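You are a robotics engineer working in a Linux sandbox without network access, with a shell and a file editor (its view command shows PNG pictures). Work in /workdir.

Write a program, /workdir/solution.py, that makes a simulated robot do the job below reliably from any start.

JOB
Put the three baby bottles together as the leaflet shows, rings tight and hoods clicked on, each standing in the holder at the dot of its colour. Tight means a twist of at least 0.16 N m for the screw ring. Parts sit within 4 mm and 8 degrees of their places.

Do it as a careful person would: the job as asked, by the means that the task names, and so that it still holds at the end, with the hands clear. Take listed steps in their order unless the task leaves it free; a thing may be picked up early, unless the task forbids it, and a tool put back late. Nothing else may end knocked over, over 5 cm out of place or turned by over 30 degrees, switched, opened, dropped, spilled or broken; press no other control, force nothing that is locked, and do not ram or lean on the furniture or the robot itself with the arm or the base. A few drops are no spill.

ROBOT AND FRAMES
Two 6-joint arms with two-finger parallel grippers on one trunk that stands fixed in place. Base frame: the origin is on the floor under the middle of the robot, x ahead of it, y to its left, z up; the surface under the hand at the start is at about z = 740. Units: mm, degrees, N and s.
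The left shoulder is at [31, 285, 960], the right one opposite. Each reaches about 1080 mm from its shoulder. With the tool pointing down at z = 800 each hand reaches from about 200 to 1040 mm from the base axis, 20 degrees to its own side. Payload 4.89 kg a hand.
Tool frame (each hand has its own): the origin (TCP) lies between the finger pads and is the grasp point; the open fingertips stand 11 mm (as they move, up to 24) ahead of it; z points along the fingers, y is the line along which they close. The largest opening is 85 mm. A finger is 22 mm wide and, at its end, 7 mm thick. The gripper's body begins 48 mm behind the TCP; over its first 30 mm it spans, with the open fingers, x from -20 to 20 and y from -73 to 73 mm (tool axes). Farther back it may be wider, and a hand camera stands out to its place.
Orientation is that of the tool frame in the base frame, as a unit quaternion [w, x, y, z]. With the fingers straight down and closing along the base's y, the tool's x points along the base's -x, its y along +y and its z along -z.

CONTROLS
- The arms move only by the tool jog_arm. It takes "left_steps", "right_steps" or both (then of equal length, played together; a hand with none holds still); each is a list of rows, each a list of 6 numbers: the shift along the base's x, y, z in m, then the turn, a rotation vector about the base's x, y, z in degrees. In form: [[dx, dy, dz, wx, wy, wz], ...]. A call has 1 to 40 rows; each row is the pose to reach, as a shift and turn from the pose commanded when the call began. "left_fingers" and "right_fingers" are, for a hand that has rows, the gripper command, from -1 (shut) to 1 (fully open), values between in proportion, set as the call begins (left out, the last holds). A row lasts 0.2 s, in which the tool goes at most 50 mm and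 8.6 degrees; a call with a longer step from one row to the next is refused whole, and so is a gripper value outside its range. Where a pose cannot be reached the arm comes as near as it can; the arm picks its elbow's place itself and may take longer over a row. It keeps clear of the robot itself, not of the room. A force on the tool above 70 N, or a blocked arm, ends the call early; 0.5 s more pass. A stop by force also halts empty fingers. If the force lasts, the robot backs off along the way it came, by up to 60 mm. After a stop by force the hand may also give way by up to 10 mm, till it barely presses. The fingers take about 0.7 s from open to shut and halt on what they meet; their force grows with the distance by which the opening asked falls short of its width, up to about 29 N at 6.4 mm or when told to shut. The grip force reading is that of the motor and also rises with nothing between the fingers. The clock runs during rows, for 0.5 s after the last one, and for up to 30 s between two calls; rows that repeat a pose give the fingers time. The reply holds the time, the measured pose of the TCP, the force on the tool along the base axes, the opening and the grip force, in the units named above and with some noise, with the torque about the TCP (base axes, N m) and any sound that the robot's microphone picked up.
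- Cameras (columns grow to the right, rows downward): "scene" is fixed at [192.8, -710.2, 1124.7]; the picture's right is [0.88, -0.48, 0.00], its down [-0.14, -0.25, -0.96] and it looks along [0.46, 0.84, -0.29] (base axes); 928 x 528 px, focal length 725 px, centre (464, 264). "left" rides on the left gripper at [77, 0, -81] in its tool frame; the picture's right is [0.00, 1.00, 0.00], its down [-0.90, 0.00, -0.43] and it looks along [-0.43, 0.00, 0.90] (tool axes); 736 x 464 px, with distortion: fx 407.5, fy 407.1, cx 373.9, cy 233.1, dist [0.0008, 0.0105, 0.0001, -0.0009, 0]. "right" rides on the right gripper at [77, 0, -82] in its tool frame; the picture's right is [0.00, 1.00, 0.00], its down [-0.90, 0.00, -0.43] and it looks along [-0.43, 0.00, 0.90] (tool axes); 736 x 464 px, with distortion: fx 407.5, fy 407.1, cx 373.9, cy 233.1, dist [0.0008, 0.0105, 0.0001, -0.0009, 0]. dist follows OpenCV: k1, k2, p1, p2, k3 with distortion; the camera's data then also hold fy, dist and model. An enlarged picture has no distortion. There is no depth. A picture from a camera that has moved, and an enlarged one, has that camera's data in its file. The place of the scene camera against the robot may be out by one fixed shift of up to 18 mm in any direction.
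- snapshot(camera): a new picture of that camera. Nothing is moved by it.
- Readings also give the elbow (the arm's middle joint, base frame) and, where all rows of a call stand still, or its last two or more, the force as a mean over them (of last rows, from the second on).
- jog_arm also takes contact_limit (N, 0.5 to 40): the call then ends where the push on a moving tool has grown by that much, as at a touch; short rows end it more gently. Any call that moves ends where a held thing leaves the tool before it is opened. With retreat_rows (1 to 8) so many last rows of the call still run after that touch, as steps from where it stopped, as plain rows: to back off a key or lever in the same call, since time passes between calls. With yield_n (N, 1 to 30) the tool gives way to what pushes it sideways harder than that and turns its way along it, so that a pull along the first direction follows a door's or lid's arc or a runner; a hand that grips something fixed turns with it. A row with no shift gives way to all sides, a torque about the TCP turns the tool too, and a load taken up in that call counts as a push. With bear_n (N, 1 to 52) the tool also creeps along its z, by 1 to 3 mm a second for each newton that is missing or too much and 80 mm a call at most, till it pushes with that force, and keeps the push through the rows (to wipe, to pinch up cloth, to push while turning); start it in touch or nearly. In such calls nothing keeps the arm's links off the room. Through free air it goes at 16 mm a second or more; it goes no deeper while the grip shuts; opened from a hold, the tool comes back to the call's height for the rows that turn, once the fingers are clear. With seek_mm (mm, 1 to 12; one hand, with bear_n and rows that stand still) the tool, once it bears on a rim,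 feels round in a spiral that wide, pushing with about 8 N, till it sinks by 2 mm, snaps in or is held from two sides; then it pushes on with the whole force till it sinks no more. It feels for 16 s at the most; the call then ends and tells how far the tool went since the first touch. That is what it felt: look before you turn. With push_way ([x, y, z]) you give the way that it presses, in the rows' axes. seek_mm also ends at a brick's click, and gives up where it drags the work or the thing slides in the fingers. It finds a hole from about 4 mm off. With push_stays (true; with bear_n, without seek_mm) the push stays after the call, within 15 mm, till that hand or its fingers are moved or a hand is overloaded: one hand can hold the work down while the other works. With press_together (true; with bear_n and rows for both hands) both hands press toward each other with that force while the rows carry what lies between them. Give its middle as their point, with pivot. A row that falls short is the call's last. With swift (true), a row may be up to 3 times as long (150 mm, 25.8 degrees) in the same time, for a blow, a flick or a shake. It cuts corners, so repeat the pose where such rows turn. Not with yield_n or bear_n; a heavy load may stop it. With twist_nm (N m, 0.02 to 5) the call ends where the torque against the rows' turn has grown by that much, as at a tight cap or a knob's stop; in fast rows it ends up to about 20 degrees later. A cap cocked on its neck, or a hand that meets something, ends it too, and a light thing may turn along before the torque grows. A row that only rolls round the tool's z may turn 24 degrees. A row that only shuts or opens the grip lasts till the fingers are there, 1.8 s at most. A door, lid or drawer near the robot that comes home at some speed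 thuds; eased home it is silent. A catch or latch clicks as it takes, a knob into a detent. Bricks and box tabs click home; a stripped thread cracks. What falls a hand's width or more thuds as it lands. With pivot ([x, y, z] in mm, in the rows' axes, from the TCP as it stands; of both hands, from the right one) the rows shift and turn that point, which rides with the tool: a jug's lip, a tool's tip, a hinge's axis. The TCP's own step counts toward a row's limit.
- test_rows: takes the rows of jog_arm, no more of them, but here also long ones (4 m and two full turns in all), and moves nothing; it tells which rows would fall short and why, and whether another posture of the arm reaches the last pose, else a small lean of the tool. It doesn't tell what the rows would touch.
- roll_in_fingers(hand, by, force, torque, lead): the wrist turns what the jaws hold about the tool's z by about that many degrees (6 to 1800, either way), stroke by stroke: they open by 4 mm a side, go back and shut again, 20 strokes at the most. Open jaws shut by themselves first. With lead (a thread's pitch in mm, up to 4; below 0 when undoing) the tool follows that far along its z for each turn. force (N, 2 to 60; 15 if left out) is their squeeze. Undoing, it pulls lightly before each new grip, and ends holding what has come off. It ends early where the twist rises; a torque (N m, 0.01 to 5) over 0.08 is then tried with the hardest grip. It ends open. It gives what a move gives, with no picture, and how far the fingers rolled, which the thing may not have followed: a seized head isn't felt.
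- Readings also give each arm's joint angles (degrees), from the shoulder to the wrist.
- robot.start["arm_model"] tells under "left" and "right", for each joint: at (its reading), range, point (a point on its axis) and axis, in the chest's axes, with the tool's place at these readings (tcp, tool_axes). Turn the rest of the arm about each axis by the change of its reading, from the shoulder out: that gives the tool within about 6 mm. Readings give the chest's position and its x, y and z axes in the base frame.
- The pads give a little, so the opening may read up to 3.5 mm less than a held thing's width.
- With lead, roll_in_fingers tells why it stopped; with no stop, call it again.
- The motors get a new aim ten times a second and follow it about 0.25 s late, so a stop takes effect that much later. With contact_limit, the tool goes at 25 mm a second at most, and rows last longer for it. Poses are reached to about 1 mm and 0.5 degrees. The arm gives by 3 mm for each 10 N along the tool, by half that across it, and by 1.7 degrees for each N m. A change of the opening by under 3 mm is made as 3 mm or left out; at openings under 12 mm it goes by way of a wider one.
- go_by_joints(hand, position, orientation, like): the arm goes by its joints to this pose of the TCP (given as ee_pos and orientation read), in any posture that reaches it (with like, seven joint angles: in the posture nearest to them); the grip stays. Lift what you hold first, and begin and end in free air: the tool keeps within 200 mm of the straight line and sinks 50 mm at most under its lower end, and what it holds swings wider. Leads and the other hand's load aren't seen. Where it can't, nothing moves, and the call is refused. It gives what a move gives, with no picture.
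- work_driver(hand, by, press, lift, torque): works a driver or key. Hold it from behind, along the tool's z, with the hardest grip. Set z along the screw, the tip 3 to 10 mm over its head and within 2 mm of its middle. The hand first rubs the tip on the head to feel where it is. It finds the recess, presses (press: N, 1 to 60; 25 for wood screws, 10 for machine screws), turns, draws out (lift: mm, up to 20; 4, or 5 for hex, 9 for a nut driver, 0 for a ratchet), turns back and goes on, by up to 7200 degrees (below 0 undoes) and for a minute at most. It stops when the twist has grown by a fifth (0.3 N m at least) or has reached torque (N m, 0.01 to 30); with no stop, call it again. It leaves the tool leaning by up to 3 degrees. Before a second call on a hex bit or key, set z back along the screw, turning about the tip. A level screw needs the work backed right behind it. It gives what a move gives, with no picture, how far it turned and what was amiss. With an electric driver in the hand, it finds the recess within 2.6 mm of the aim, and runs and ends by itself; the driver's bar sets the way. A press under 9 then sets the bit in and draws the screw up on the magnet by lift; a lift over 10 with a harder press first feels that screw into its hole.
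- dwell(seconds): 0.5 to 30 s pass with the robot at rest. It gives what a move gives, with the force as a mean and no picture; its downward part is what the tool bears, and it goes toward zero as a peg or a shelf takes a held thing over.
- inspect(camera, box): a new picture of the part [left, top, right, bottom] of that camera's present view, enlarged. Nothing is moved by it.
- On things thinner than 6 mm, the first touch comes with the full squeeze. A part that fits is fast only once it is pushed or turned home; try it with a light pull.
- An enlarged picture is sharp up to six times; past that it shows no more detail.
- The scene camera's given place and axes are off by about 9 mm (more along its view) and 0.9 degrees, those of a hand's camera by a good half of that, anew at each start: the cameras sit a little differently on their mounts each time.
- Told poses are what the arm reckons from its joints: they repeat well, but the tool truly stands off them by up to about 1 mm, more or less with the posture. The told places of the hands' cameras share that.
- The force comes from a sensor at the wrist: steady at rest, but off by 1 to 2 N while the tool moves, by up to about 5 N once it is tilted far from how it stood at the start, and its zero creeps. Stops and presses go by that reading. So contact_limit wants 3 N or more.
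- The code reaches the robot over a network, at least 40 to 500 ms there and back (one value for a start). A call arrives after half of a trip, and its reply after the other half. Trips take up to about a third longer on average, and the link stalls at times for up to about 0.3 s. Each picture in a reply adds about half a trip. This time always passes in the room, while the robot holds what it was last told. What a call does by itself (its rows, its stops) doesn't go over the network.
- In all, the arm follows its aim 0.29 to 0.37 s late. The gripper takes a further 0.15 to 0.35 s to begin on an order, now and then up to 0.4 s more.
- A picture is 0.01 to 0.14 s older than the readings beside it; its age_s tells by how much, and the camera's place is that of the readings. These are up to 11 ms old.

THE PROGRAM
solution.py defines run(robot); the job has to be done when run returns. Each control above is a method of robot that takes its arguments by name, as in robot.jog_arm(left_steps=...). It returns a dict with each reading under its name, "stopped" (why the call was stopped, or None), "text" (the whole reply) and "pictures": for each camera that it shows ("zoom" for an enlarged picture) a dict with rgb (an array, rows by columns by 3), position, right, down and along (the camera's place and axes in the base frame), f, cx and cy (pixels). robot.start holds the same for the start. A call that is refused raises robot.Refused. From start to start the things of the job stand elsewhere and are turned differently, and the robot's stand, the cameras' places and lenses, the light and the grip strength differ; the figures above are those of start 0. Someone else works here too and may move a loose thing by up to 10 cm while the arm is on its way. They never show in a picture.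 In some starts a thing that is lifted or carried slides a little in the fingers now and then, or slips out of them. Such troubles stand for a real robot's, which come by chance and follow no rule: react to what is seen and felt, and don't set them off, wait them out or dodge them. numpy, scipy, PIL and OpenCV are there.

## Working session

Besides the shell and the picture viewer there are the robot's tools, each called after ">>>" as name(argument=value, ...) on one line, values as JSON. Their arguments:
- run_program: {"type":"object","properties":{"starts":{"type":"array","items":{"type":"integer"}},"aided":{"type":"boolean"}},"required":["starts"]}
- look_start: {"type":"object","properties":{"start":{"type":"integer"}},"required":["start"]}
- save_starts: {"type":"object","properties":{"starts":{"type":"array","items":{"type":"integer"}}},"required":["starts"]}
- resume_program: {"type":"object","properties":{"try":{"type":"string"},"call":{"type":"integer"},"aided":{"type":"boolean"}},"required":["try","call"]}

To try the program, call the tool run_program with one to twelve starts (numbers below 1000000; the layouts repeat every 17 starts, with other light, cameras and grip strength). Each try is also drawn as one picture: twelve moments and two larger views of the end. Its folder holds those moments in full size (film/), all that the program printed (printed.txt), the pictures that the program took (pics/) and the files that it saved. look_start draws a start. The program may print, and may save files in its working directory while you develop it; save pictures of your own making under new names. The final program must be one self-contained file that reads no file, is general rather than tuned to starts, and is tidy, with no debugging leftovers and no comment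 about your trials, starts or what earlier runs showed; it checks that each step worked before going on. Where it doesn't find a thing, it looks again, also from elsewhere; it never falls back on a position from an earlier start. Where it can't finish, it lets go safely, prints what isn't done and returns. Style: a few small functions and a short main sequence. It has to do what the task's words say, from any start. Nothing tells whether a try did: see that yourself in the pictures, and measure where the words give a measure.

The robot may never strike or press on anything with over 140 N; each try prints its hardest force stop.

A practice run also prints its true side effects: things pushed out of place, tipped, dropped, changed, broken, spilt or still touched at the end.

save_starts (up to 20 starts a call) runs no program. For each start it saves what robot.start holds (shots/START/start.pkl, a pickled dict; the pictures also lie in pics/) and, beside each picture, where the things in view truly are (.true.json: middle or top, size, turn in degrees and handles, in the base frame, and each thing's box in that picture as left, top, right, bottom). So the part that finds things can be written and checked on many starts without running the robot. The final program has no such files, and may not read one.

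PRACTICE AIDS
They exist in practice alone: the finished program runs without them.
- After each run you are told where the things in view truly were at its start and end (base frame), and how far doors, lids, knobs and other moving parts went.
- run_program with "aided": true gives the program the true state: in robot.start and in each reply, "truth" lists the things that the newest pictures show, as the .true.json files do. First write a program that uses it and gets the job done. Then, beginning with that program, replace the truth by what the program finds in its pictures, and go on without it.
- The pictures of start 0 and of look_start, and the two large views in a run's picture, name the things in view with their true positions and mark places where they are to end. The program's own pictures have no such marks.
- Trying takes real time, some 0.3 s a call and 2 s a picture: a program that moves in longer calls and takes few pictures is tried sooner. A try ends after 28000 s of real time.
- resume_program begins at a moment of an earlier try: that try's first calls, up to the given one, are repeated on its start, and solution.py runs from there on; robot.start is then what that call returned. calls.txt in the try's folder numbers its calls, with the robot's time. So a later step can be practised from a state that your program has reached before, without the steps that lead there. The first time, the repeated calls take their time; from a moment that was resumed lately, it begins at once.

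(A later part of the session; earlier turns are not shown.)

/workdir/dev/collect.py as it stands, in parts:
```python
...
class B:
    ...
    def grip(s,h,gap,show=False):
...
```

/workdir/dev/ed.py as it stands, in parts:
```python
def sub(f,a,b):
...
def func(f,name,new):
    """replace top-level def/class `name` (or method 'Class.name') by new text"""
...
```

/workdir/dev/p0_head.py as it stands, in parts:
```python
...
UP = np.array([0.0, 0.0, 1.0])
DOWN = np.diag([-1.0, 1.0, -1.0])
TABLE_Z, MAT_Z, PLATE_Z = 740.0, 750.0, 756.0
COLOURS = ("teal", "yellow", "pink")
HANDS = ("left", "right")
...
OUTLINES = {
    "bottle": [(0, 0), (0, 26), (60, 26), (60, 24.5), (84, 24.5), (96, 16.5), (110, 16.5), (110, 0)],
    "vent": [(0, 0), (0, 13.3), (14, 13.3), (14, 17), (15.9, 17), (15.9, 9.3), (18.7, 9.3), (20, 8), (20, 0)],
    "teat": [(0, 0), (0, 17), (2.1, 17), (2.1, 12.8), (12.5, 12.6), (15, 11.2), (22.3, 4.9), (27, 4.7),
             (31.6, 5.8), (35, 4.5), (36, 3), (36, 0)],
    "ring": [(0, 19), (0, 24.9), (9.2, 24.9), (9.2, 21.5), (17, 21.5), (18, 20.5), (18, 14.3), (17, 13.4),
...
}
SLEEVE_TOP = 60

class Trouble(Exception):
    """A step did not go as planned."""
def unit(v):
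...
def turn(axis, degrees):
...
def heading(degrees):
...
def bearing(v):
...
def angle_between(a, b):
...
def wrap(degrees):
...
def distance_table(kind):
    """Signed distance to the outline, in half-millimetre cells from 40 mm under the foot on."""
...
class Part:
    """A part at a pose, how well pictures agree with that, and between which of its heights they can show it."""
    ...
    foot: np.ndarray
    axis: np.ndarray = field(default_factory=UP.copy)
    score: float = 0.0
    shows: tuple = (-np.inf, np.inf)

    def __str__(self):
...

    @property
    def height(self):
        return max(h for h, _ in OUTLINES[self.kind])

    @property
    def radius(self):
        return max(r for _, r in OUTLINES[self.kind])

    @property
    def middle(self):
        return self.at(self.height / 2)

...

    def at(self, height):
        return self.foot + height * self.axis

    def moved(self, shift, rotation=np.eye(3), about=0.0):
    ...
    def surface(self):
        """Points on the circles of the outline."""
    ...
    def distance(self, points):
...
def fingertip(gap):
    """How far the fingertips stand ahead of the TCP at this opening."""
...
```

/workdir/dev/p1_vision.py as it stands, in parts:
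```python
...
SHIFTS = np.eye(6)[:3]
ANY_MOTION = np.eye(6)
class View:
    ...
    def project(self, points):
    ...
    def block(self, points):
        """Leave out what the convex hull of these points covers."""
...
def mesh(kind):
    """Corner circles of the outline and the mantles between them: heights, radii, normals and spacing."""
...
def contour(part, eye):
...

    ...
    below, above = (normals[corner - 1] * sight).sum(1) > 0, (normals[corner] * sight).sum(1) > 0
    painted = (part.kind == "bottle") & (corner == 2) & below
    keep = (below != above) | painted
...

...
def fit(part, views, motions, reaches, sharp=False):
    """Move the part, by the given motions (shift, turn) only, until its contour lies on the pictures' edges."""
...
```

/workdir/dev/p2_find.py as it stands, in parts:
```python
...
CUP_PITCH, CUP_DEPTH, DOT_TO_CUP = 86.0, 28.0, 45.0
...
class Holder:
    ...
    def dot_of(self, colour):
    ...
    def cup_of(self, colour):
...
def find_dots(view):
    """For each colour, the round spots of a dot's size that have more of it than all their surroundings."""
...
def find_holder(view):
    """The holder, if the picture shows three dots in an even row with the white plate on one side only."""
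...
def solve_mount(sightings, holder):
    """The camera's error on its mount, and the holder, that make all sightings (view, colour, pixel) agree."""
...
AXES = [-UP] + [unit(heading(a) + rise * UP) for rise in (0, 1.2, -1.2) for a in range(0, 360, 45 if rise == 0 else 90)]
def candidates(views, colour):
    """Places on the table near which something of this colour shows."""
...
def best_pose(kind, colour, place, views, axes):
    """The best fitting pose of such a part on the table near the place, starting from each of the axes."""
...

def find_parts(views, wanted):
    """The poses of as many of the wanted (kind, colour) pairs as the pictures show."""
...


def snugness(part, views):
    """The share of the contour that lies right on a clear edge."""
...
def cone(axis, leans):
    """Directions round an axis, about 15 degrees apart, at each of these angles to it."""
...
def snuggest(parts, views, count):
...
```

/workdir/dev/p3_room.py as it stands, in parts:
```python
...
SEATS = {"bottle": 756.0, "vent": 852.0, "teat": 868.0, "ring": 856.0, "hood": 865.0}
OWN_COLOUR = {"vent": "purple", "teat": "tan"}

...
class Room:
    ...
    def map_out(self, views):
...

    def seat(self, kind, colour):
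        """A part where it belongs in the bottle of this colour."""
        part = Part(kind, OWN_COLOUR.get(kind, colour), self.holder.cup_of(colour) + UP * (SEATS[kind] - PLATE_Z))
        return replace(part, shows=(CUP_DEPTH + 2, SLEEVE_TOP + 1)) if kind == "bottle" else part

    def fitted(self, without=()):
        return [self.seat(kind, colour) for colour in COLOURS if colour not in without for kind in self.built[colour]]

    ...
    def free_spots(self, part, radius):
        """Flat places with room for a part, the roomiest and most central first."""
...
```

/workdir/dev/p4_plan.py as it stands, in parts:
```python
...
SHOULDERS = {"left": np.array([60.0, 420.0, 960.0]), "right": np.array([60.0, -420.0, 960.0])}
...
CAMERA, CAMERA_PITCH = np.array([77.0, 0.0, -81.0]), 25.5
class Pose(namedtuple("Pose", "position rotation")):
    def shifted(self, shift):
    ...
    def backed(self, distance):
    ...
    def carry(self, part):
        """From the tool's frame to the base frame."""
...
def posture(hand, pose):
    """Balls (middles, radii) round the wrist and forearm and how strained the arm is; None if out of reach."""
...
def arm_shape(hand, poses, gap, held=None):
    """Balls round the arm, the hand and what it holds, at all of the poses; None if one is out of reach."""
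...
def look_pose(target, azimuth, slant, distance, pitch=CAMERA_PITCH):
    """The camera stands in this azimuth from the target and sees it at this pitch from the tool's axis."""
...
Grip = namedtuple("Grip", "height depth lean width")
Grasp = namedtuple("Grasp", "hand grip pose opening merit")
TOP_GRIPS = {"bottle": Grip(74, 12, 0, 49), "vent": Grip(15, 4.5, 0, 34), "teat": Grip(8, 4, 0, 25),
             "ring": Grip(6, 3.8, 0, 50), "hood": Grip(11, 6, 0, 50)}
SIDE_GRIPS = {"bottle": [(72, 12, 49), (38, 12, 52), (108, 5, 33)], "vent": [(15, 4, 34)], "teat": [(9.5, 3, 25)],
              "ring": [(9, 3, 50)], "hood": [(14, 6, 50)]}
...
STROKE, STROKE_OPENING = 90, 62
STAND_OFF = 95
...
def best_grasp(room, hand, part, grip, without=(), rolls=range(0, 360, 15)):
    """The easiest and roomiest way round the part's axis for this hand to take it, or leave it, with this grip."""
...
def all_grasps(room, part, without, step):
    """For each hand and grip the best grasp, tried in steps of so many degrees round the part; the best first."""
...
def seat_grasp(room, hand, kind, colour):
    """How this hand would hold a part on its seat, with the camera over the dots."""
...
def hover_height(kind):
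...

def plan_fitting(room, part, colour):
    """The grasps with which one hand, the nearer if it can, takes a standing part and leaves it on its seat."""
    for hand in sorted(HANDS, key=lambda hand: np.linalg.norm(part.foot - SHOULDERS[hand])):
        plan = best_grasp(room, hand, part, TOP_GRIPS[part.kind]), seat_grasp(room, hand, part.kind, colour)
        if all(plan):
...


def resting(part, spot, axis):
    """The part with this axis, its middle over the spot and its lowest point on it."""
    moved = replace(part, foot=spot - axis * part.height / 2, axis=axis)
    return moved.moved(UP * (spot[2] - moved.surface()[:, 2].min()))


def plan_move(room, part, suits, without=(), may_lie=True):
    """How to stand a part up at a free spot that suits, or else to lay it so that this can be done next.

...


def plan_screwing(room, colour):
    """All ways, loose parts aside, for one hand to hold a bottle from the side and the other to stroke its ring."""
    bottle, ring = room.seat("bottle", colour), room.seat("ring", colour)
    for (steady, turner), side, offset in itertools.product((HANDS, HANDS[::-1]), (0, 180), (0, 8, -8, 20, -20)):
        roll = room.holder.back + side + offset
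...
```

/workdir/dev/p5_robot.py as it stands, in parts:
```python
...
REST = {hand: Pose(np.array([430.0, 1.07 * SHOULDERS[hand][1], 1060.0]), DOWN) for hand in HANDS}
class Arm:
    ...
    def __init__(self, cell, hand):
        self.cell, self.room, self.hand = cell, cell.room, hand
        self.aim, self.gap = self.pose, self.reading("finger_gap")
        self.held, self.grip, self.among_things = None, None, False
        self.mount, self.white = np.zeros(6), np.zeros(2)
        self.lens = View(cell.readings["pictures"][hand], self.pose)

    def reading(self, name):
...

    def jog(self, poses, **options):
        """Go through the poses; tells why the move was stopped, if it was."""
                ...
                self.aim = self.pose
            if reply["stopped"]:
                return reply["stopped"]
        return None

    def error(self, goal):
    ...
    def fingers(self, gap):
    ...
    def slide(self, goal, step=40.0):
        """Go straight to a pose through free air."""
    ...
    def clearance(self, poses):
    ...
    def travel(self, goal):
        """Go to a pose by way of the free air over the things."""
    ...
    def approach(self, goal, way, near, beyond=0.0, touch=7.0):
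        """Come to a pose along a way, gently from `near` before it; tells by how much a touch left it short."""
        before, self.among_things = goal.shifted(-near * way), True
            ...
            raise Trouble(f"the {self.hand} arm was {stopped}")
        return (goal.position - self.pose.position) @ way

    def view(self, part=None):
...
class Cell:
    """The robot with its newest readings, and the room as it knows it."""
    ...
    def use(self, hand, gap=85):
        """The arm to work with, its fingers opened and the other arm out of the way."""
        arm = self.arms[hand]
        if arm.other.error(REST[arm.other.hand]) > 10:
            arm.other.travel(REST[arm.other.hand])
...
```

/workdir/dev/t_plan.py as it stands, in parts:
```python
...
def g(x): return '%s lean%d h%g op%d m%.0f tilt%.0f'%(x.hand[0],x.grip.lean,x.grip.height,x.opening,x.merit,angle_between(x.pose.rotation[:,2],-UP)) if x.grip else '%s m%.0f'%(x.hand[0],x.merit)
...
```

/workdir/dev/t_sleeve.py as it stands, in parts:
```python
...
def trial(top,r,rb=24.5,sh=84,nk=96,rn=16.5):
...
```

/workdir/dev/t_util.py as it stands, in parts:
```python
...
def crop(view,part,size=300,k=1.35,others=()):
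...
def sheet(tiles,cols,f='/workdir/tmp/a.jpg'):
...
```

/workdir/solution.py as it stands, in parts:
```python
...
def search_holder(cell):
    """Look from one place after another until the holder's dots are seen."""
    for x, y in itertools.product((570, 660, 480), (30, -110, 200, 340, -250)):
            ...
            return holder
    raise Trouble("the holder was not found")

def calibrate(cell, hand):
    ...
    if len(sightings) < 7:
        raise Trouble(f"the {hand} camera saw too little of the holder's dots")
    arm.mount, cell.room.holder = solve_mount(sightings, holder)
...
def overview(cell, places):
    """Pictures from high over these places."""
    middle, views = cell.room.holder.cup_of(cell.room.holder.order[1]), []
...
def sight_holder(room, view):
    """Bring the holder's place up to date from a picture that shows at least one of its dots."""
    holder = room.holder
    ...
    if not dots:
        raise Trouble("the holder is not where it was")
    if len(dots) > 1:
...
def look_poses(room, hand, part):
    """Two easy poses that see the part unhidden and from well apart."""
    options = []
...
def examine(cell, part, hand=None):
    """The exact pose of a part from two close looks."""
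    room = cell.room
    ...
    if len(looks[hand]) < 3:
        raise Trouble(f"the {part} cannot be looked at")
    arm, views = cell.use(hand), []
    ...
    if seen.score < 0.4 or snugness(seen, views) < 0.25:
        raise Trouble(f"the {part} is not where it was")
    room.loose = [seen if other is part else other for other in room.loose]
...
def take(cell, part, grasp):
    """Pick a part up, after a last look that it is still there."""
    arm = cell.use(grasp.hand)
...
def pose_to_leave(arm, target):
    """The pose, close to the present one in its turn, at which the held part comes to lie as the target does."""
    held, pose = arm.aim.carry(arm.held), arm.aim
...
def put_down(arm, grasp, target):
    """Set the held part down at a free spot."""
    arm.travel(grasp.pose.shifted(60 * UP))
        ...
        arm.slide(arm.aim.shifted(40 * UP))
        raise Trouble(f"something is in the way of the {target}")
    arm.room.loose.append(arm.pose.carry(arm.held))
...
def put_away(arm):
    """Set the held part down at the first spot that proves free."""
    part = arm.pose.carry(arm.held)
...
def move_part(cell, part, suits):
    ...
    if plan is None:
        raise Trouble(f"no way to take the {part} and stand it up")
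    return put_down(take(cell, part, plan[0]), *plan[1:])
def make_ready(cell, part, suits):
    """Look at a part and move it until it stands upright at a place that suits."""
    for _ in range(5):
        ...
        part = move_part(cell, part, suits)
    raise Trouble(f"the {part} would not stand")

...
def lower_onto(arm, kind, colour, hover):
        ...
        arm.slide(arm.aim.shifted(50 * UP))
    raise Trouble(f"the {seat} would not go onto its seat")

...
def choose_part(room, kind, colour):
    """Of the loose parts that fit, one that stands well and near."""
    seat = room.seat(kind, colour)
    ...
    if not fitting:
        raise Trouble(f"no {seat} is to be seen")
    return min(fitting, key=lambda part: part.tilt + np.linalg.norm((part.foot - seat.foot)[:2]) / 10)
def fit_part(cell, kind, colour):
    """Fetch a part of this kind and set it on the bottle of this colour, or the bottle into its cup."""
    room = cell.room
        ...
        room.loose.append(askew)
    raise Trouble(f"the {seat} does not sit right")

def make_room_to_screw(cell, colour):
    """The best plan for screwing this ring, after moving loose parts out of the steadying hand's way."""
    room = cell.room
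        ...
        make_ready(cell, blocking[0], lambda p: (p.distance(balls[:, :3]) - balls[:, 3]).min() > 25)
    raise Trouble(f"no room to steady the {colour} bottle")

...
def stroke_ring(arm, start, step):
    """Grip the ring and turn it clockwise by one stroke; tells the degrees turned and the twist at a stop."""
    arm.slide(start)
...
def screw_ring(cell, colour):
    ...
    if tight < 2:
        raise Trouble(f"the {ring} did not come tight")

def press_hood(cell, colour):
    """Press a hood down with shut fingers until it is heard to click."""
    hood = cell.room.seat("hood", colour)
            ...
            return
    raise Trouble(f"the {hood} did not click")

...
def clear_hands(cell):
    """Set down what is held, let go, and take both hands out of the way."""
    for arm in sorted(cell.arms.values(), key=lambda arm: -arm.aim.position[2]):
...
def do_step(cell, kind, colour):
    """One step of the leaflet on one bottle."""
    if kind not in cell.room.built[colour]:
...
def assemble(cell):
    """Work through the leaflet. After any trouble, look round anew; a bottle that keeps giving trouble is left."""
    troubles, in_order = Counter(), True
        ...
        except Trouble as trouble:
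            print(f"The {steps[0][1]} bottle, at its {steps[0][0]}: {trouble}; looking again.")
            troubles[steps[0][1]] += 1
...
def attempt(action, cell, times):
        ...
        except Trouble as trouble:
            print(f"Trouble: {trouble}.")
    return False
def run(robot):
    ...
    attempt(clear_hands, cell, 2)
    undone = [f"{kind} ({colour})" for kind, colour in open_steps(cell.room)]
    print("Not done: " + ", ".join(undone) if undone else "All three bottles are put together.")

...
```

View /workdir/tmp/a.jpg

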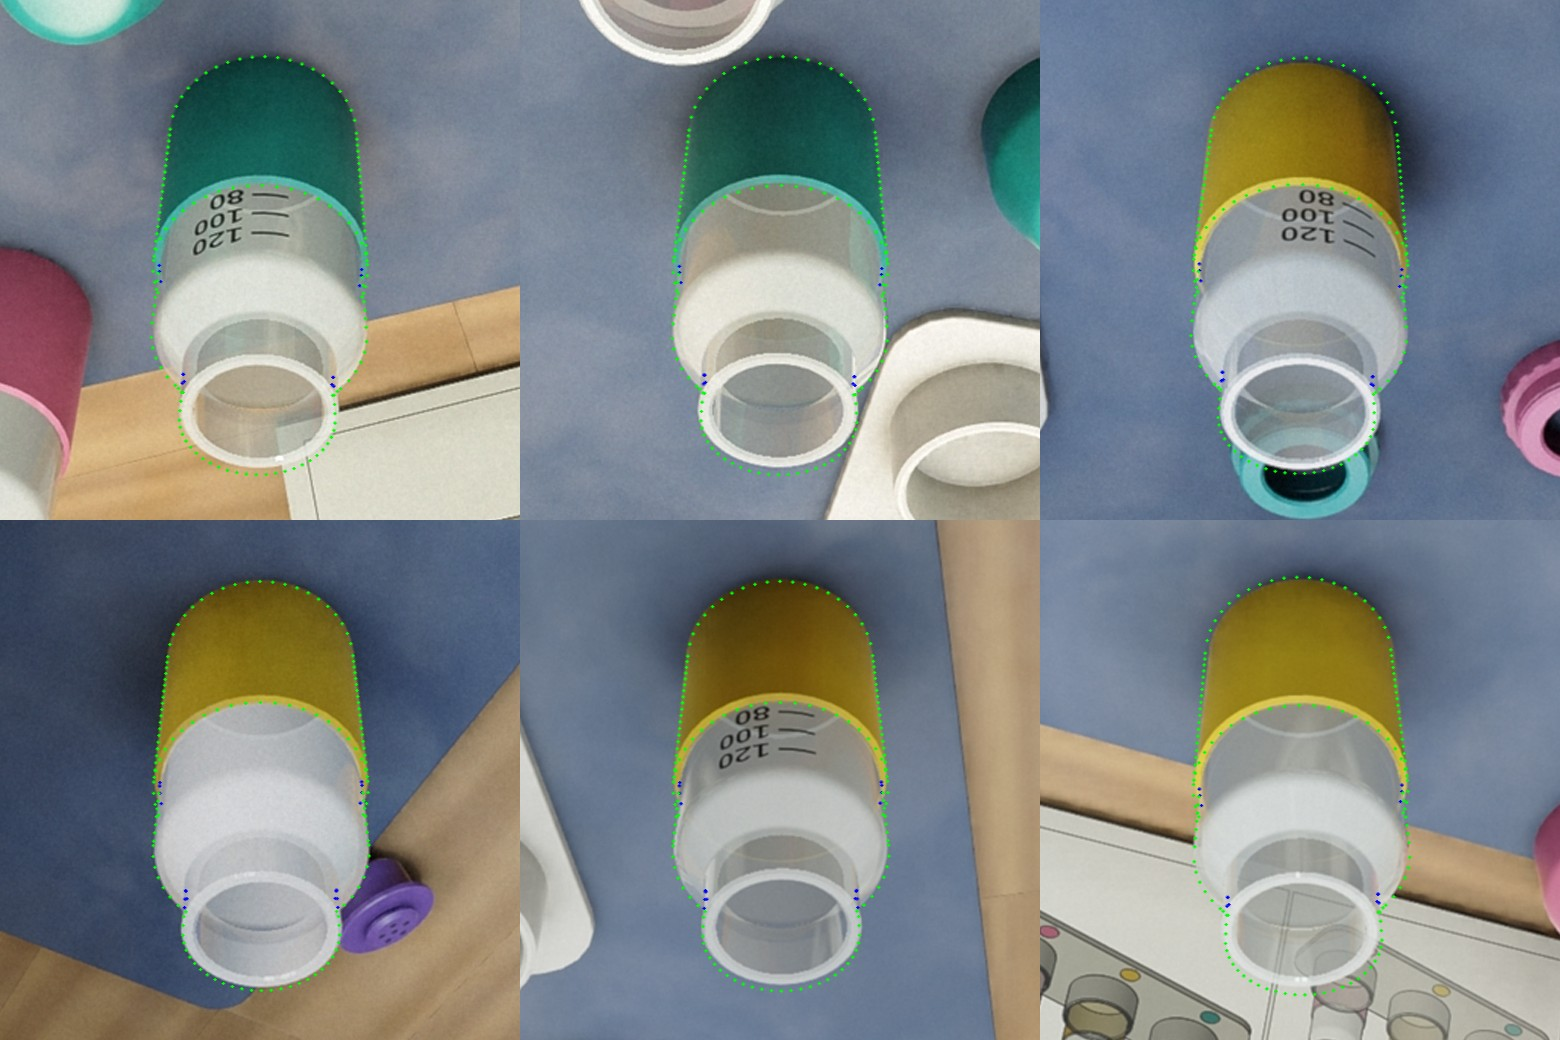

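```bash
cd /workdir; cat > dev/t_sleeve2.py <<'E'
__name__='x'
exec(open('/workdir/dev/t_sleeve.py').read())
import io,contextlib
def sc(x):
    with contextlib.redirect_stdout(io.StringIO()): fs=trial(*x)
    return np.mean([snugness(f,vs) for f,(p,vs) in zip(fs,cases)])
x=[60,25.5,24,84,96,16]; best=sc(x); print(best)
for rnd in range(2):
    for i,st in enumerate([.5,.25,.25,1,1,.25]):
        for sg in (1,-1):
            while True:
                y=list(x); y[i]+=sg*st; s=sc(y)
                if s>best: best,x=s,y
                else: break
    print(x,best)
fs=trial(*x)
sheet([crop(v,f,520,1.05) for f,(p,vs) in list(zip(fs,cases))[:9:4] for v in vs],3)
E
time python3 dev/t_sleeve2.py
```

```text
16
0.45429169647147705
[60, 25.75, 24.75, 84, 96, 15.75] 0.4766848463238893
[60.5, 25.75, 24.75, 84, 96, 16.0] 0.4799822981562291
60.5 25.75 24.75 84 96 16.0 snug 0.480 min 0.39 score 0.879 z 750.62 tilt 0.53
real	0m23.414s
user	0m23.411s
sys	0m0.252s
```

```bash
cd /workdir; python3 - <<'E'
import sys; sys.path.insert(0,'dev')
from ed import *
sub('p1_vision.py','(corner == 2) & below','(corner == 3) & above')
E
cat > dev/t_sleeve2.py <<'E'
__name__='x'
exec(open('/workdir/dev/t_sleeve.py').read())
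def trial(top,r,rb,sh,nk,rn,ch):
    global SLEEVE_TOP
    SLEEVE_TOP=top
    OUTLINES['bottle']=[(0,0),(0,r),(top-ch,r),(top,rb),(sh,rb),(nk,rn),(110,rn),(110,0)]
    mesh.cache_clear(); distance_table.cache_clear()
    return [fit(p,vs,ANY_MOTION,(3,2,1.5,1,1),sharp=True) for p,vs in cases]
def sc(x):
    fs=trial(*x); print(x,'snug %.3f score %.3f z %.2f tilt %.2f'%(s:=np.mean([snugness(f,vs) for f,(p,vs) in zip(fs,cases)]),np.mean([f.score for f in fs]),np.mean([f.foot[2] for f in fs]),np.mean([f.tilt for f in fs])))
    return s
x=[59,25.75,24,84,96,16,0]; best=sc(x)
for rnd in range(1):
    for i,st in enumerate([1,.25,.5,2,2,.25,1]):
        for sg in (1,-1):
            while True:
                y=list(x); y[i]+=sg*st
                if y[6]<0: break
                s=sc(y)
                if s>best: best,x=s,y
                else: break
    print(x,best)
fs=trial(*x)
sheet([crop(v,f,520,1.05) for f,(p,vs) in list(zip(fs,cases))[:5:4] for v in vs],4)
E
time python3 dev/t_sleeve2.py
```

```text
16
[59, 25.75, 24, 84, 96, 16, 0] snug 0.451 score 0.892 z 750.34 tilt 0.60
[60, 25.75, 24, 84, 96, 16, 0] snug 0.428 score 0.878 z 750.76 tilt 0.58
[58, 25.75, 24, 84, 96, 16, 0] snug 0.495 score 0.895 z 750.41 tilt 0.57
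[57, 25.75, 24, 84, 96, 16, 0] snug 0.506 score 0.895 z 750.80 tilt 0.52
[56, 25.75, 24, 84, 96, 16, 0] snug 0.497 score 0.899 z 751.35 tilt 0.45
[57, 26.0, 24, 84, 96, 16, 0] snug 0.478 score 0.895 z 750.90 tilt 0.73
[57, 25.5, 24, 84, 96, 16, 0] snug 0.485 score 0.894 z 750.68 tilt 0.38
[57, 25.75, 24.5, 84, 96, 16, 0] snug 0.483 score 0.894 z 751.19 tilt 0.41
[57, 25.75, 23.5, 84, 96, 16, 0] snug 0.457 score 0.886 z 750.54 tilt 0.71
[57, 25.75, 24, 86, 96, 16, 0] snug 0.514 score 0.903 z 750.69 tilt 0.50
[57, 25.75, 24, 88, 96, 16, 0] snug 0.495 score 0.897 z 750.72 tilt 0.52
[57, 25.75, 24, 84, 96, 16, 0] snug 0.506 score 0.895 z 750.80 tilt 0.52
[57, 25.75, 24, 86, 98, 16, 0] snug 0.513 score 0.897 z 750.68 tilt 0.50
[57, 25.75, 24, 86, 94, 16, 0] snug 0.508 score 0.903 z 750.69 tilt 0.50
[57, 25.75, 24, 86, 96, 16.25, 0] snug 0.505 score 0.903 z 750.57 tilt 0.52
[57, 25.75, 24, 86, 96, 15.75, 0] snug 0.516 score 0.901 z 750.80 tilt 0.49
[57, 25.75, 24, 86, 96, 15.5, 0] snug 0.509 score 0.888 z 750.91 tilt 0.45
[57, 25.75, 24, 86, 96, 15.75, 1] snug 0.515 score 0.902 z 750.81 tilt 0.48
[57, 25.75, 24, 86, 96, 15.75, 0] 0.5160278658495578
real	0m15.270s
user	0m15.263s
sys	0m0.216s
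```

```bash
cd /workdir; cp -r dev tmp/dev_015; python3 - <<'E'
import sys; sys.path.insert(0,'dev')
from ed import *
sub('p0_head.py','[(0, 0), (0, 26), (60, 26), (60, 24.5), (84, 24.5), (96, 16.5), (110, 16.5), (110, 0)]','[(0, 0), (0, 25.8), (58, 25.8), (58, 24), (85.5, 24), (96, 16), (110, 16), (110, 0)]')
sub('p0_head.py','SLEEVE_TOP = 60','SLEEVE_TOP = 58')
sub('p0_head.py','''    def at(self, height):''','''    @property
    def tipping(self):
        """From less tilt than this the part falls back onto its foot."""
        return np.degrees(np.arctan2(OUTLINES[self.kind][1][1], self.height / 2))

    def at(self, height):''')

# ---- finding
func('p2_find.py','find_parts','''
def find_parts(views, wanted, known=()):
    """The known parts and as many of the wanted (kind, colour) pairs as the pictures show besides."""
    wanted, found = list(wanted), list(known)
    places = {colour: candidates(views, colour) for colour in {colour for _, colour in wanted}}
    for axes, least in (([UP], 0.72), ([UP] + AXES, 0.45)):
        fits = [best_pose(kind, colour, place, views, axes) for kind, colour in sorted(set(wanted))
                for place in places[colour] if all(part.distance(place) > 6 for part in found)]
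        for part in sorted(fits, key=lambda p: -p.score):
            apart = all(other.distance(part.surface()).min() > -4 and
                        np.linalg.norm(other.middle - part.middle) > 15 for other in found)
            if part.score > least and apart and (part.kind, part.colour) in wanted:
                wanted.remove((part.kind, part.colour))
                found.append(fit(part, views, ANY_MOTION, (4, 3, 3, 2, 2), sharp=True))
    return found
''')
func('p2_find.py','study','''
def close_fit(part, views, axes):
    """The snuggest pose of the part, starting from each of these axes."""
    bulk = 10 if part.kind == "teat" else part.height / 2
    tries = [replace(part, foot=part.at(bulk) - bulk * axis, axis=axis) for axis in axes]
    tries = [fit(fit(p, views, SHIFTS, (6, 4)), views, SHIFTS, (3, 2), sharp=True) for p in tries]
    tries = [fit(p, views, ANY_MOTION, (3, 2, 2, 1.5), sharp=True) for p in snuggest(tries, views, 5)]
    return fit(snuggest(tries, views, 1)[0], views, ANY_MOTION, (1.5, 1, 1, 1), sharp=True)


def study(part, views):
    """The exact pose, from close-up pictures, of a part that is roughly known."""
    part = fit(part, views, SHIFTS[:2], (12, 8))
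    axes = cone(UP if part.tilt < 40 else part.axis, (0, 15, 30) if part.kind == "teat" else (0, 18)) + [part.axis]
    if part.kind in ("ring", "vent", "hood"):
        axes += [-UP] if part.tilt < 40 else [-axis for axis in axes]
    seen = close_fit(part, views, axes)
    if seen.score < 0.78 or snugness(seen, views) < 0.38:
        seen = snuggest([seen, close_fit(part, views, cone(UP, (0, 45, LYING[part.kind])) + [-UP])], views, 1)[0]
    return seen
''')
sub('p0_head.py','SLEEVE_TOP = 58','''SLEEVE_TOP = 58
# The tilt at which a part rests when it lies on its side.
LYING = {"bottle": 90, "vent": 78, "teat": 110, "ring": 90, "hood": 90}''')

# ---- room
sub('p3_room.py','''OWN_COLOUR = {"vent": "purple", "teat": "tan"}''','''# How much higher a part rests before it is screwed or pressed home, and between which heights it shows on its seat.
PROUD = {"ring": 5.0, "hood": 1.5}
SHOWS = {"bottle": (CUP_DEPTH + 2, SLEEVE_TOP + 1), "vent": (13, np.inf)}
OWN_COLOUR = {"vent": "purple", "teat": "tan"}''')
func('p3_room.py','Room.seat','''
    def seat(self, kind, colour):
        """A part where it belongs in the bottle of this colour."""
        height = SEATS[kind] + PROUD.get(kind, 0) * ((kind, colour) not in self.finished)
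        foot = self.holder.cup_of(colour) + UP * (height - PLATE_Z)
        return Part(kind, OWN_COLOUR.get(kind, colour), foot, shows=SHOWS.get(kind, Part.shows))
''')
func('p3_room.py','Room.missing','''
    def lacking(self):
        """Kind and colour of the parts that are neither built in nor known to lie about."""
        needed = Counter((kind, OWN_COLOUR.get(kind, colour)) for kind in SEATS for colour in COLOURS)
        return list((needed - Counter((part.kind, part.colour) for part in self.loose + self.fitted())).elements())

    def under(self, part):
        """The colours of the bottles on which a part lies."""
        return [colour for colour in COLOURS if np.linalg.norm((part.middle - self.holder.cup_of(colour))[:2]) < 25]
''')

# ---- plan
sub('p4_plan.py','"bottle": Grip(74, 12, 0, 49), "vent": Grip(15, 4.5, 0, 34)','"bottle": Grip(74, 12, 0, 48), "vent": Grip(15, 8, 0, 34)')
sub('p4_plan.py','[(72, 12, 49), (38, 12, 52), (108, 5, 33)]','[(72, 12, 48), (38, 12, 52), (108, 5, 32)]')
func('p4_plan.py','plan_move','''
def ways_to_leave(room, part, takes, spot, tilt, without):
    """Grasps that take a part and leave it at a spot with this tilt, with the part as left; the best first."""
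    takes = [take for take in takes if abs(abs(take.grip.lean) - tilt) < 69][:4 if tilt else 8]
    targets = [resting(part, spot, turn(heading(a), tilt) @ UP) for a in range(0, 360, 45 if tilt else 360)]
    plans = [(take, best_grasp(room, take.hand, target, take.grip, without), target)
             for target in targets for take in takes]
    return sorted((plan for plan in plans if plan[1]), key=lambda plan: -plan[0].merit - plan[1].merit)


def plan_move(room, part, suits, origin=None):
    """How to stand a part up at a free spot that suits, or else to lay it so that this can be done next."""
    without = (part, origin, *room.under(part))
    takes = all_grasps(room, part, without, 15) or all_grasps(room, part, without, 4)
    spots = [spot for spot in room.free_spots(origin or part, part.radius)[:14] if suits(resting(part, spot, UP))]
    for share, count in ((0, 14), (0.45, 3), (0.85, 3)):
        for spot in spots[:count]:
            for plan in ways_to_leave(room, part, takes, spot, share * part.tipping, without):
                return plan
    for spot in [] if origin else room.free_spots(part, part.size)[:4]:
        for plan in ways_to_leave(room, part, takes, spot, LYING[part.kind], without)[:4]:
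            if part.tilt > 130 or plan_move(room, plan[2], suits, origin=part):
                return plan
    return None
''')
sub('p4_plan.py','''    moved = replace(part, foot=spot - axis * part.height / 2, axis=axis)''','''    moved = Part(part.kind, part.colour, spot - axis * part.height / 2, axis)''')
sub('p4_plan.py','''    bottle, ring = room.seat("bottle", colour), room.seat("ring", colour)
''','''    bottle, ring = room.seat("bottle", colour), room.seat("ring", colour).moved(-PROUD["ring"] * UP)
''')

# ---- arm
sub('p5_robot.py','''        self.mount, self.white = np.zeros(6), np.zeros(2)
''','''        self.mount, self.white, self.sightings = np.zeros(6), np.zeros(2), []
''')
sub('p5_robot.py','''            if reply["stopped"]:
                return reply["stopped"]
''','''            if reply["stopped"]:
                self.held = None if "left the tool" in reply["stopped"] else self.held
                return reply["stopped"]
''')
sub('p5_robot.py','''        return (goal.position - self.pose.position) @ way
''','''        return (goal.position - self.pose.position) @ way if stopped else None

    def withdraw(self):
        """Back out from among the things, along the tool."""
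        self.aim = self.pose
        self.slide(self.aim.backed(20), step=8)
        self.slide(self.aim.backed(STAND_OFF - 20))
        self.among_things = False

    def reach(self, goal, near):
        """Bring the open fingers round a thing."""
        if (self.approach(goal, goal.rotation[:, 2], near) or 0) > 2.5:
            raise Trouble(f"the {self.hand} fingers met something on their way")

    def grasp(self, part, width):
        self.fingers(0)
        if abs(self.gap + (6 if part.kind == "teat" else 1) - width) > 5.5:
            raise Trouble(f"the fingers missed the {part}")

    def let_go(self, opening):
        self.fingers(opening)
        self.held = None
        self.withdraw()
''')
sub('p5_robot.py','''tells by how much a touch left it short."""''','''tells how far short a touch stopped it, if any."""''')
E
cat > dev/p6_job.py <<'E'


# ---------------------------------------------------------------- looking round

# Places to look from: so far ahead and to the left of the holder, and pitched so far.
OVERVIEW = [(-170, -400, 0), (-100, -400, 20), (-100, -130, 20), (-170, -130, 0),
            (-170, 90, 0), (-100, 90, 20), (-100, 360, 20), (-170, 360, 0)]
FURTHER = [(-270, 520, 0), (0, 520, 10), (0, 220, 0), (-270, 200, -10),
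           (-270, -200, -10), (0, -220, 0), (0, -520, 10), (-270, -520, 0)]
# Looks at the holder's dots: azimuth, slant, distance and pitch.
FAR_LOOKS = [(-90, 16, 300, 16), (-45, 28, 390, 28), (0, 8, 300, 8), (0, 38, 320, 33), (45, 12, 400, 14),
             (90, 30, 310, 28)]
NEAR_LOOKS = [(-40, 14, 190, 14), (0, 12, 160, 12), (0, 20, 220, 20), (40, 14, 190, 14)]


def overview_pose(x, y, pitch):
    return Pose(np.array([x, y, 1085.0]), turn(heading(90), -pitch) @ DOWN)


def search_holder(cell):
    """Look from one place after another until the holder's dots are seen."""
    for x, y in itertools.product((570, 660, 480), (30, -110, 200, 340, -250)):
        arm = cell.use("left" if y > 100 else "right")
        arm.travel(overview_pose(x, y, 0))
        holder = find_holder(arm.view())
        if holder:
            return holder
    raise Trouble("the holder was not found")


def dots_near(holder, view, within):
    return [dot for dot in itertools.chain(*find_dots(view).values())
            if np.linalg.norm(dot.place - holder.dot_of(dot.colour)) < within]


def calibrate(cell, hand, looks, within):
    """Find how a hand's camera truly sits, and its white, from views of the holder's dots."""
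    arm, holder, whites = cell.use(hand), cell.room.holder, []
    for azimuth, *view_from in looks:
        pose = look_pose(holder.dot, holder.back + 180 + azimuth, *view_from)
        if arm.clearance([pose]) > 15:
            arm.travel(pose)
            view = arm.view()
            for dot in dots_near(holder, view, within):
                arm.sightings.append((view, dot.colour, view.project(dot.place)))
                whites.append(dot.white)
    if len(arm.sightings) < 7:
        raise Trouble(f"the {hand} camera saw too little of the holder's dots")
    arm.mount, cell.room.holder = solve_mount(arm.sightings, holder)
    arm.white = arm.white + np.median(whites or [0], axis=0)


def sight_holder(room, view):
    """Bring the holder's place up to date from a picture that shows at least one of its dots."""
    holder, dots = room.holder, dots_near(room.holder, view, 10)
    if not dots:
        raise Trouble("the holder is not where it was")
    if len(dots) > 1:
        first, *_, last = sorted(dots, key=lambda dot: holder.order.index(dot.colour))
        holder = replace(holder, back=bearing(last.place - first.place) - 90)
    room.holder = replace(holder, dot=holder.dot + np.mean([dot.place - holder.dot_of(dot.colour) for dot in dots], 0))


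def look_poses(room, hand, part):
    """Two easy poses that see the part unhidden and from well apart."""
    options = []
    for azimuth, slant in itertools.product(range(0, 360, 20), (38, 22)):
        pose = look_pose(part.middle, azimuth, slant, 225 + 1.3 * part.size)
        arm, sight = posture(hand, pose), unit(pose.position + pose.rotation @ CAMERA - part.middle)
        if arm and clearance(room, hand, [pose], 85) > 15:
            free = room.distance(part.middle + np.outer(np.arange(30, 200, 12), sight), without=(part,)).min()
            options.append((pose, sight, 2.5 * min(free - part.radius, 0) - arm[2]))
    pairs = [(min(angle_between(a[1], b[1]), 62) + a[2] + b[2], a[0], b[0])
             for a, b in itertools.combinations(options, 2)]
    return max(pairs, key=lambda pair: pair[0], default=(-np.inf,))


def examine(cell, part):
    """The exact pose of a part from two close looks."""
    room = cell.room
    looks = {hand: look_poses(room, hand, part) for hand in HANDS}
    hand = max(HANDS, key=lambda hand: looks[hand][0] + 12 * (hand == nearer_first(part)[0]))
    if len(looks[hand]) < 3:
        raise Trouble(f"the {part} cannot be looked at")
    arm, views = cell.use(hand), []
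    for pose in looks[hand][1:]:
        arm.travel(pose)
        views.append(arm.view(part))
        for other in room.loose + room.fitted(without=room.under(part)):
            if (other.middle - part.middle) @ views[-1].axes[2] < -15:
                views[-1].block(other.surface())
    seen = study(part, views)
    if seen.score < 0.4 or snugness(seen, views) < 0.25:
        raise Trouble(f"the {part} is not where it was")
    level = min((TABLE_Z, MAT_Z), key=lambda z: abs(z - seen.foot[2]))
    if seen.tilt < 6 and abs(seen.foot[2] - level) < 4.5 and not room.under(seen):
        seen = replace(seen, foot=np.r_[seen.middle[:2], level], axis=UP)
    room.loose = [seen if other is part else other for other in room.loose]
    return seen


def shift_of(part, view, within, motions=SHIFTS[:2]):
    """By how much one close picture shows a part to be off its expected place; None if it is not so near."""
    tries = [part, fit(part, [view], motions, (6, 4))]
    seen = snuggest([fit(start, [view], motions, (2.5, 1.5, 1, 1), sharp=True) for start in tries], [view], 1)[0]
    shift = seen.foot - part.foot
    return shift if seen.score > 0.3 and snugness(seen, [view]) > 0.25 and np.linalg.norm(shift) < within else None


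def look_at_seat(cell, kind, colour):
    """Whether close looks show this part on its seat. One that lies askew there counts as loose."""
    room, seat = cell.room, cell.room.seat(kind, colour)
    try:
        seen = examine(cell, replace(seat, shows=(seat.shows[0], np.inf)))
    except Trouble:
        return False
    if np.linalg.norm((seen.middle - seat.middle) / [3.2, 3.2, 4 + PROUD.get(kind, 0)]) < 1 and seen.tilt < 7:
        return True
    room.loose.append(replace(seen, shows=Part.shows))
    return False


def overview(cell, places):
    """Pictures from high over these places."""
    middle, views = cell.room.holder.cup_of(cell.room.holder.order[1]), []
    for ahead, left, pitch in places:
        pose = overview_pose(middle[0] + ahead, middle[1] + left, pitch)
        hands = [hand for hand in (HANDS if left > 0 else HANDS[::-1]) if posture(hand, pose)]
        if hands and clearance(cell.room, hands[0], [pose], 85) > 20:
            arm = cell.use(hands[0])
            arm.travel(pose)
            views.append(arm.view())
    return views


def find_loose(room, views):
    for view, part in itertools.product(views, room.fitted()):
        view.block(part.surface())
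    room.loose = find_parts(views, room.lacking(), room.loose)


def survey(cell):
    """Find the holder, what sits in it and all loose parts; for any not seen, look on the bottles and further off."""
    room, views = cell.room, overview(cell, OVERVIEW)
    room.holder = next(filter(None, map(find_holder, views[2:] + views[:2])), None) or search_holder(cell)
    if room.leaflet is None:
        room.map_out(views)
    room.loose = []
    for colour, kinds in room.built.items():
        while kinds and not (fit(room.seat(kinds[-1], colour), views, SHIFTS, (5, 4, 3)).score > 0.4
                             or look_at_seat(cell, kinds[-1], colour)):
            room.finished.discard((kinds.pop(), colour))
    find_loose(room, views)
    for colour, kinds in room.built.items():
        for kind in list(SEATS)[len(kinds):][:1]:
            if (kind, OWN_COLOUR.get(kind, colour)) in room.lacking() and look_at_seat(cell, kind, colour):
                kinds.append(kind)
    if room.lacking():
        find_loose(room, views + overview(cell, FURTHER))


# ---------------------------------------------------------------- taking and leaving parts

def take(cell, part, grasp):
    """Pick a part up, after a last look that it is still there."""
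    arm = cell.use(grasp.hand)
    arm.travel(grasp.pose.backed(STAND_OFF))
    shift = shift_of(part, arm.view(part), within=4)
    if shift is None:
        raise Trouble(f"the {part} is not seen where it was")
    arm.fingers(grasp.opening)
    arm.reach(grasp.pose.shifted(shift), near=min(part.height + 6, 60))
    arm.grasp(part, grasp.grip.width)
    held = arm.pose.take(part.moved(shift))
    arm.held, arm.grip = held.moved(held.at(grasp.grip.height) * [0, -1, 0]), grasp.grip
    cell.room.loose.remove(part)
    arm.withdraw()
    return arm


def pose_to_leave(arm, target):
    """The pose, close to the present one in its turn, at which the held part comes to lie as the target does."""
    held, pose = arm.aim.carry(arm.held), arm.aim
    if angle_between(held.axis, target.axis) > 1.5:
        rotation = turn(unit(np.cross(held.axis, target.axis)), angle_between(held.axis, target.axis))
        pose = pose.turned(rotation, held.foot)
    return pose.shifted(target.foot - held.foot)


def put_down(arm, grasp, target):
    """Set the held part down at a free spot."""
    arm.travel(grasp.pose.shifted(60 * UP))
    if (arm.approach(pose_to_leave(arm, target), -UP, near=50, beyond=5, touch=3.5) or 0) > 12:
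        arm.slide(arm.aim.shifted(40 * UP))
        raise Trouble(f"something is in the way of the {target}")
    left = target if target.tilt > target.tipping else resting(target, np.r_[target.middle[:2], MAT_Z], UP)
    arm.room.loose.append(left)
    arm.let_go(grasp.opening)
    return left


def put_away(arm):
    """Set the held part down at the first spot that proves free."""
    part = arm.pose.carry(arm.held)
    for spot in arm.room.free_spots(part, part.size)[:8]:
        target = resting(part, spot, UP if part.tilt < 15 else part.axis)
        grasp = arm.held and best_grasp(arm.room, arm.hand, target, arm.grip)
        if grasp:
            with suppress(Trouble):
                put_down(arm, grasp, target)


def make_ready(cell, part, suits):
    """Look at a part and move it until it stands upright at a place that suits."""
    for _ in range(5):
        part = examine(cell, part)
        if part.tilt == 0 and suits(part):
            return part
        plan = plan_move(cell.room, part, suits)
        if plan is None:
            raise Trouble(f"no way to take the {part} and stand it up")
        part = put_down(take(cell, part, plan[0]), *plan[1:])
    raise Trouble(f"the {part} would not stand")


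# ---------------------------------------------------------------- the steps of the leaflet

TWIST = 0.22
# A touch further over the seat than this is a catch on a rim, not a part that has slid a little in the fingers.
LEEWAY = {"bottle": 16, "vent": 9, "teat": 9, "ring": 6, "hood": 4}


def sight_seat(arm, kind, colour):
    """Where the held part is to go, from a picture of the holder and of what already sits there."""
    room, view = arm.room, arm.view()
    view.block(arm.pose.carry(arm.held).surface())
    sight_holder(room, view)
    shift = shift_of(room.seat(room.built[colour][-1], colour), view, within=3) if room.built[colour] else None
    return room.seat(kind, colour).moved(0 if shift is None else shift)


def lower_onto(arm, seat):
    """Lower the held part until it rests on its seat; where it catches early, lift it and try to the sides."""
    goal, near = pose_to_leave(arm, seat), 48
    for shift in [0] + [radius * heading(a) for radius in (1.5, 3) for a in range(0, 360, 60)]:
        short = arm.approach(goal.shifted(shift), -UP, near, beyond=4, touch=4.5)
        if short is None:
            raise Trouble(f"the {seat} found nothing to rest on")
        if short < LEEWAY[seat.kind]:
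            return
        near = short + 8
        arm.slide(arm.aim.shifted(8 * UP))
    raise Trouble(f"the {seat} would not go onto its seat")


def choose_part(room, seat):
    """Of the loose parts that fit, one that stands well and near."""
    fitting = [part for part in room.loose if (part.kind, part.colour) == (seat.kind, seat.colour)]
    if not fitting:
        raise Trouble(f"no {seat} is to be seen")
    return min(fitting, key=lambda part: np.linalg.norm((part.foot - seat.foot)[:2]) + 10 * part.tilt
               - 2000 * len(room.under(part)))


def fit_part(cell, kind, colour):
    """Fetch a part of this kind and set it on the bottle of this colour, or the bottle into its cup."""
    room = cell.room
    part = make_ready(cell, choose_part(room, room.seat(kind, colour)), lambda part: plan_fitting(room, part, colour))
    pick, leave = plan_fitting(room, part, colour)
    arm = take(cell, part, pick)
    arm.travel(leave.pose.backed(hover_height(kind)))
    seat, cell.sounds = sight_seat(arm, kind, colour), ""
    lower_onto(arm, seat)
    arm.let_go(leave.opening)
    if shift_of(seat, arm.view(seat), within=2.5) is None and not look_at_seat(cell, kind, colour):
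        raise Trouble(f"the {seat} does not sit right")
    room.built[colour].append(kind)


def make_room_to_screw(cell, colour):
    """The best plan for screwing this ring, after moving loose parts out of the steadying hand's way."""
    room = cell.room
    for _ in range(6):
        plans = []
        for hold, stroke in plan_screwing(room, colour):
            balls = arm_shape(hold.hand, [hold.pose.backed(back) for back in range(0, 141, 20)], hold.opening)
            if balls is not None:
                blocking = [p for p in room.loose if (p.distance(balls[:, :3]) - balls[:, 3]).min() < 8]
                plans.append((hold.merit - 30 * len(blocking), hold, stroke, balls, blocking))
        if not plans:
            break
        _, hold, stroke, balls, blocking = max(plans, key=lambda plan: plan[0])
        if not blocking:
            return hold, stroke
        make_ready(cell, blocking[0], lambda p: (p.distance(balls[:, :3]) - balls[:, 3]).min() > 25)
    raise Trouble(f"no room to steady the {colour} bottle")


def steady_bottle(cell, colour, hold):
    """Take hold of a bottle in its cup from the side."""
    arm, bottle = cell.use(hold.hand, hold.opening), cell.room.seat("bottle", colour)
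    arm.travel(hold.pose.backed(STAND_OFF))
    shift = shift_of(bottle, arm.view(bottle), within=6, motions=np.pad([hold.pose.rotation[:, 1], UP], ((0, 0), (0, 3))))
    if shift is None:
        raise Trouble(f"the {bottle} is not seen in its cup")
    arm.reach(hold.pose.shifted(shift * [1, 1, 0]), near=45)
    arm.grasp(bottle, hold.grip.width)
    return arm


def stroke_ring(arm, ring, start, step):
    """Grip the ring and turn it clockwise by one stroke; tells the degrees turned and the twist at a stop."""
    arm.slide(start)
    arm.grasp(ring, TOP_GRIPS["ring"].width)
    before, slack, aim = arm.pose, arm.reading("moment")[2], arm.aim
    stopped = arm.jog([aim.turned(turn(UP, -a), aim.position) for a in np.arange(step, STROKE + 1, step)],
                      bear_n=4, twist_nm=TWIST)
    turned = wrap(bearing(before.rotation[:, 0]) - bearing(arm.pose.rotation[:, 0]))
    twist = abs(arm.reading("moment")[2] - slack) if stopped else 0
    arm.fingers(STROKE_OPENING)
    arm.aim = arm.pose
    return turned, twist


def screw_ring(cell, colour):
    """Screw a ring down, while the other hand keeps the bottle from turning, until it twice holds the twist."""
    hold, stroke = make_room_to_screw(cell, colour)
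    steady, ring = steady_bottle(cell, colour, hold), cell.room.seat("ring", colour)
    arm, tight = steady.other, 0
    arm.fingers(85)
    arm.travel(stroke.pose.backed(STAND_OFF))
    shift = shift_of(ring, arm.view(ring), within=6)
    if shift is None:
        raise Trouble(f"the {ring} is not seen on its bottle")
    start = stroke.pose.shifted(shift)
    arm.fingers(stroke.opening)
    arm.reach(start, near=30)
    for _ in range(16):
        turned, twist = stroke_ring(arm, ring, start, 4.5 if tight else 7.5)
        tight = tight + 1 if twist > 0.85 * TWIST and (not tight or turned < 20) else 0
        if tight == 2:
            break
    arm.withdraw()
    arm.travel(REST[arm.hand])
    steady.let_go(hold.opening)
    if tight < 2:
        raise Trouble(f"the {ring} did not come tight")


def press_hood(cell, colour):
    """Press a hood down with shut fingers until it is heard to click."""
    hood = cell.room.seat("hood", colour)
    grasps = filter(None, (seat_grasp(cell.room, hand, "hood", colour) for hand in HANDS))
    grasp = max(grasps, key=lambda g: g.merit + 20 * cell.arms[g.hand].at_work, default=None)
    if grasp is None:
        raise Trouble(f"no way to the {hood}")
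    arm = cell.use(grasp.hand, 0)
    top = Pose(hood.at(hood.height + fingertip(0)), grasp.pose.rotation)
    arm.travel(top.backed(25))
    for force in (28, 38, 48):
        arm.approach(top, -UP, near=10, beyond=4, touch=4)
        arm.jog([arm.aim] * 8, bear_n=force)
        arm.withdraw()
        if "snap" in cell.sounds or "click" in cell.sounds:
            return
    raise Trouble(f"the {hood} did not click")


# ---------------------------------------------------------------- the job

PATIENCE = 9


def clear_hands(cell):
    """Set down what is held, let go, and take both hands out of the way."""
    for arm in sorted(cell.arms.values(), key=lambda arm: -arm.aim.position[2]):
        if arm.held and arm.reading("finger_gap") > 10:
            put_away(arm)
        arm.held = None
        if arm.among_things:
            arm.let_go(min(85, arm.reading("finger_gap") + 14))
        if arm.at_work:
            arm.travel(REST[arm.hand])


def get_ready(cell):
    """Find the holder, set both cameras right by it, and find all the parts."""
    cell.room.holder = search_holder(cell)
    for hand in HANDS[::-1]:
        cell.arms[hand].sightings = []
        calibrate(cell, hand, FAR_LOOKS, within=30)
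    survey(cell)
    for hand in HANDS:
        calibrate(cell, hand, NEAR_LOOKS, within=7)


def do_step(cell, kind, colour):
    """One step of the leaflet on one bottle."""
    if kind not in cell.room.built[colour]:
        fit_part(cell, kind, colour)
    if kind == "ring":
        screw_ring(cell, colour)
    if kind == "hood":
        press_hood(cell, colour)
    cell.room.finished.add((kind, colour))


def open_steps(room):
    return [(kind, colour) for kind in SEATS for colour in COLOURS if (kind, colour) not in room.finished]


def assemble(cell):
    """Work through the leaflet. After any trouble, look round anew; a bottle that keeps giving trouble is left."""
    troubles, in_order = Counter(), True
    while steps := [step for step in open_steps(cell.room) if troubles[step[1]] < PATIENCE]:
        try:
            if in_order:
                do_step(cell, *steps[0])
            else:
                clear_hands(cell)
                survey(cell)
            in_order = True
        except Trouble as trouble:
            print(f"The {steps[0][1]} bottle, at its {steps[0][0]}: {trouble}; looking again.")
            troubles[steps[0][1]] += 1
            in_order = False


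def attempt(action, cell, times):
    for _ in range(times):
        try:
            action(cell)
            return True
        except Trouble as trouble:
            print(f"Trouble: {trouble}.")
    return False


def run(robot):
    cell = Cell(robot)
    if attempt(get_ready, cell, 3):
        assemble(cell)
    attempt(clear_hands, cell, 2)
    undone = [f"{kind} ({colour})" for kind, colour in open_steps(cell.room)]
    print("Not done: " + ", ".join(undone) if undone else "All three bottles are put together.")
E
python3 - <<'E'
import sys; sys.path.insert(0,'dev')
from ed import *
sub('p5_robot.py','''    def jog(self, poses, **options):''','''    @property
    def at_work(self):
        return self.error(REST[self.hand]) > 10

    def jog(self, poses, **options):''')
sub('p5_robot.py','''arm.other.error(REST[arm.other.hand]) > 10:''','''arm.other.at_work:''')
sub('p4_plan.py','''def plan_fitting(''','''def nearer_first(part):
    return sorted(HANDS, key=lambda hand: np.linalg.norm(part.foot - SHOULDERS[hand]))


def plan_fitting(''')
sub('p4_plan.py','''    for hand in sorted(HANDS, key=lambda hand: np.linalg.norm(part.foot - SHOULDERS[hand])):
        plan''','''    for hand in nearer_first(part):
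        plan''')
E
cat dev/t_plan.py
```

```text
exec(open('/workdir/dev/t_util.py').read())
import pickle
found=pickle.load(open('/workdir/tmp/found.pkl','rb')); rooms=pickle.load(open('/workdir/tmp/room.pkl','rb'))
def mkroom(s):
    r=Room(); r.mat,r.leaflet,b,h=rooms[s]; r.bare=b.astype(np.float32); r.holder=Holder(**h)
    r.loose=[]
    for v in found[s]:
        p=Part(**v)
        if p.tilt<10: p=replace(p,axis=UP.copy(),foot=np.r_[p.middle[:2],min((740.,750.),key=lambda z:abs(z-p.foot[2]))])
        r.loose.append(p)
    return r
def g(x): return '%s lean%d h%g op%d m%.0f tilt%.0f'%(x.hand[0],x.grip.lean,x.grip.height,x.opening,x.merit,angle_between(x.pose.rotation[:,2],-UP)) if x.grip else '%s m%.0f'%(x.hand[0],x.merit)
if __name__=='__main__':
  for s in map(int,sys.argv[1:]):
    room=mkroom(s); print('== start',s,'holder',room.holder.dot,'%.0f'%room.holder.back,room.holder.order)
    for kind in SEATS:
        for colour in COLOURS:
            t0=time.process_time()
            part=min([p for p in room.loose if (p.kind,p.colour)==(kind,OWN_COLOUR.get(kind,colour))],key=lambda p: p.tilt + np.linalg.norm(p.foot - room.holder.cup_of(colour)) / 10)
            txt='%-13s %s t%2.0f '%(part,part.foot.round(),part.tilt)
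            for k in range(4):
                plan=part.tilt==0 and plan_fitting(room,part,colour)
                if plan: txt+=' | fit '+g(plan[0])+' -> m%.0f'%plan[1].merit; break
                mv=plan_move(room,part,lambda p:plan_fitting(room,p,colour))
                if not mv: txt+=' | NO PLAN'; break
                txt+=' | move '+g(mv[0])+' -> %s t%.0f m%.0f'%(mv[2].foot.round(),mv[2].tilt,mv[1].merit)
                room.loose.remove(part); part=mv[2]; room.loose.append(part)
            room.loose.remove(part); room.built[colour].append(kind)
            if kind=='ring':
                pl=list(plan_screwing(room,colour)); pf=[p for p in pl if clearance(room,p[0].hand,way_to(p[0].pose),68)>3]
                txt+=' | screw %d/%d'%(len(pf),len(pl))+(' best %s'%g(max(pf or pl,key=lambda p:p[0].merit)[0]._replace(grip=None)) if pl else '')
            print(txt,'%.1fs'%(time.process_time()-t0))
```

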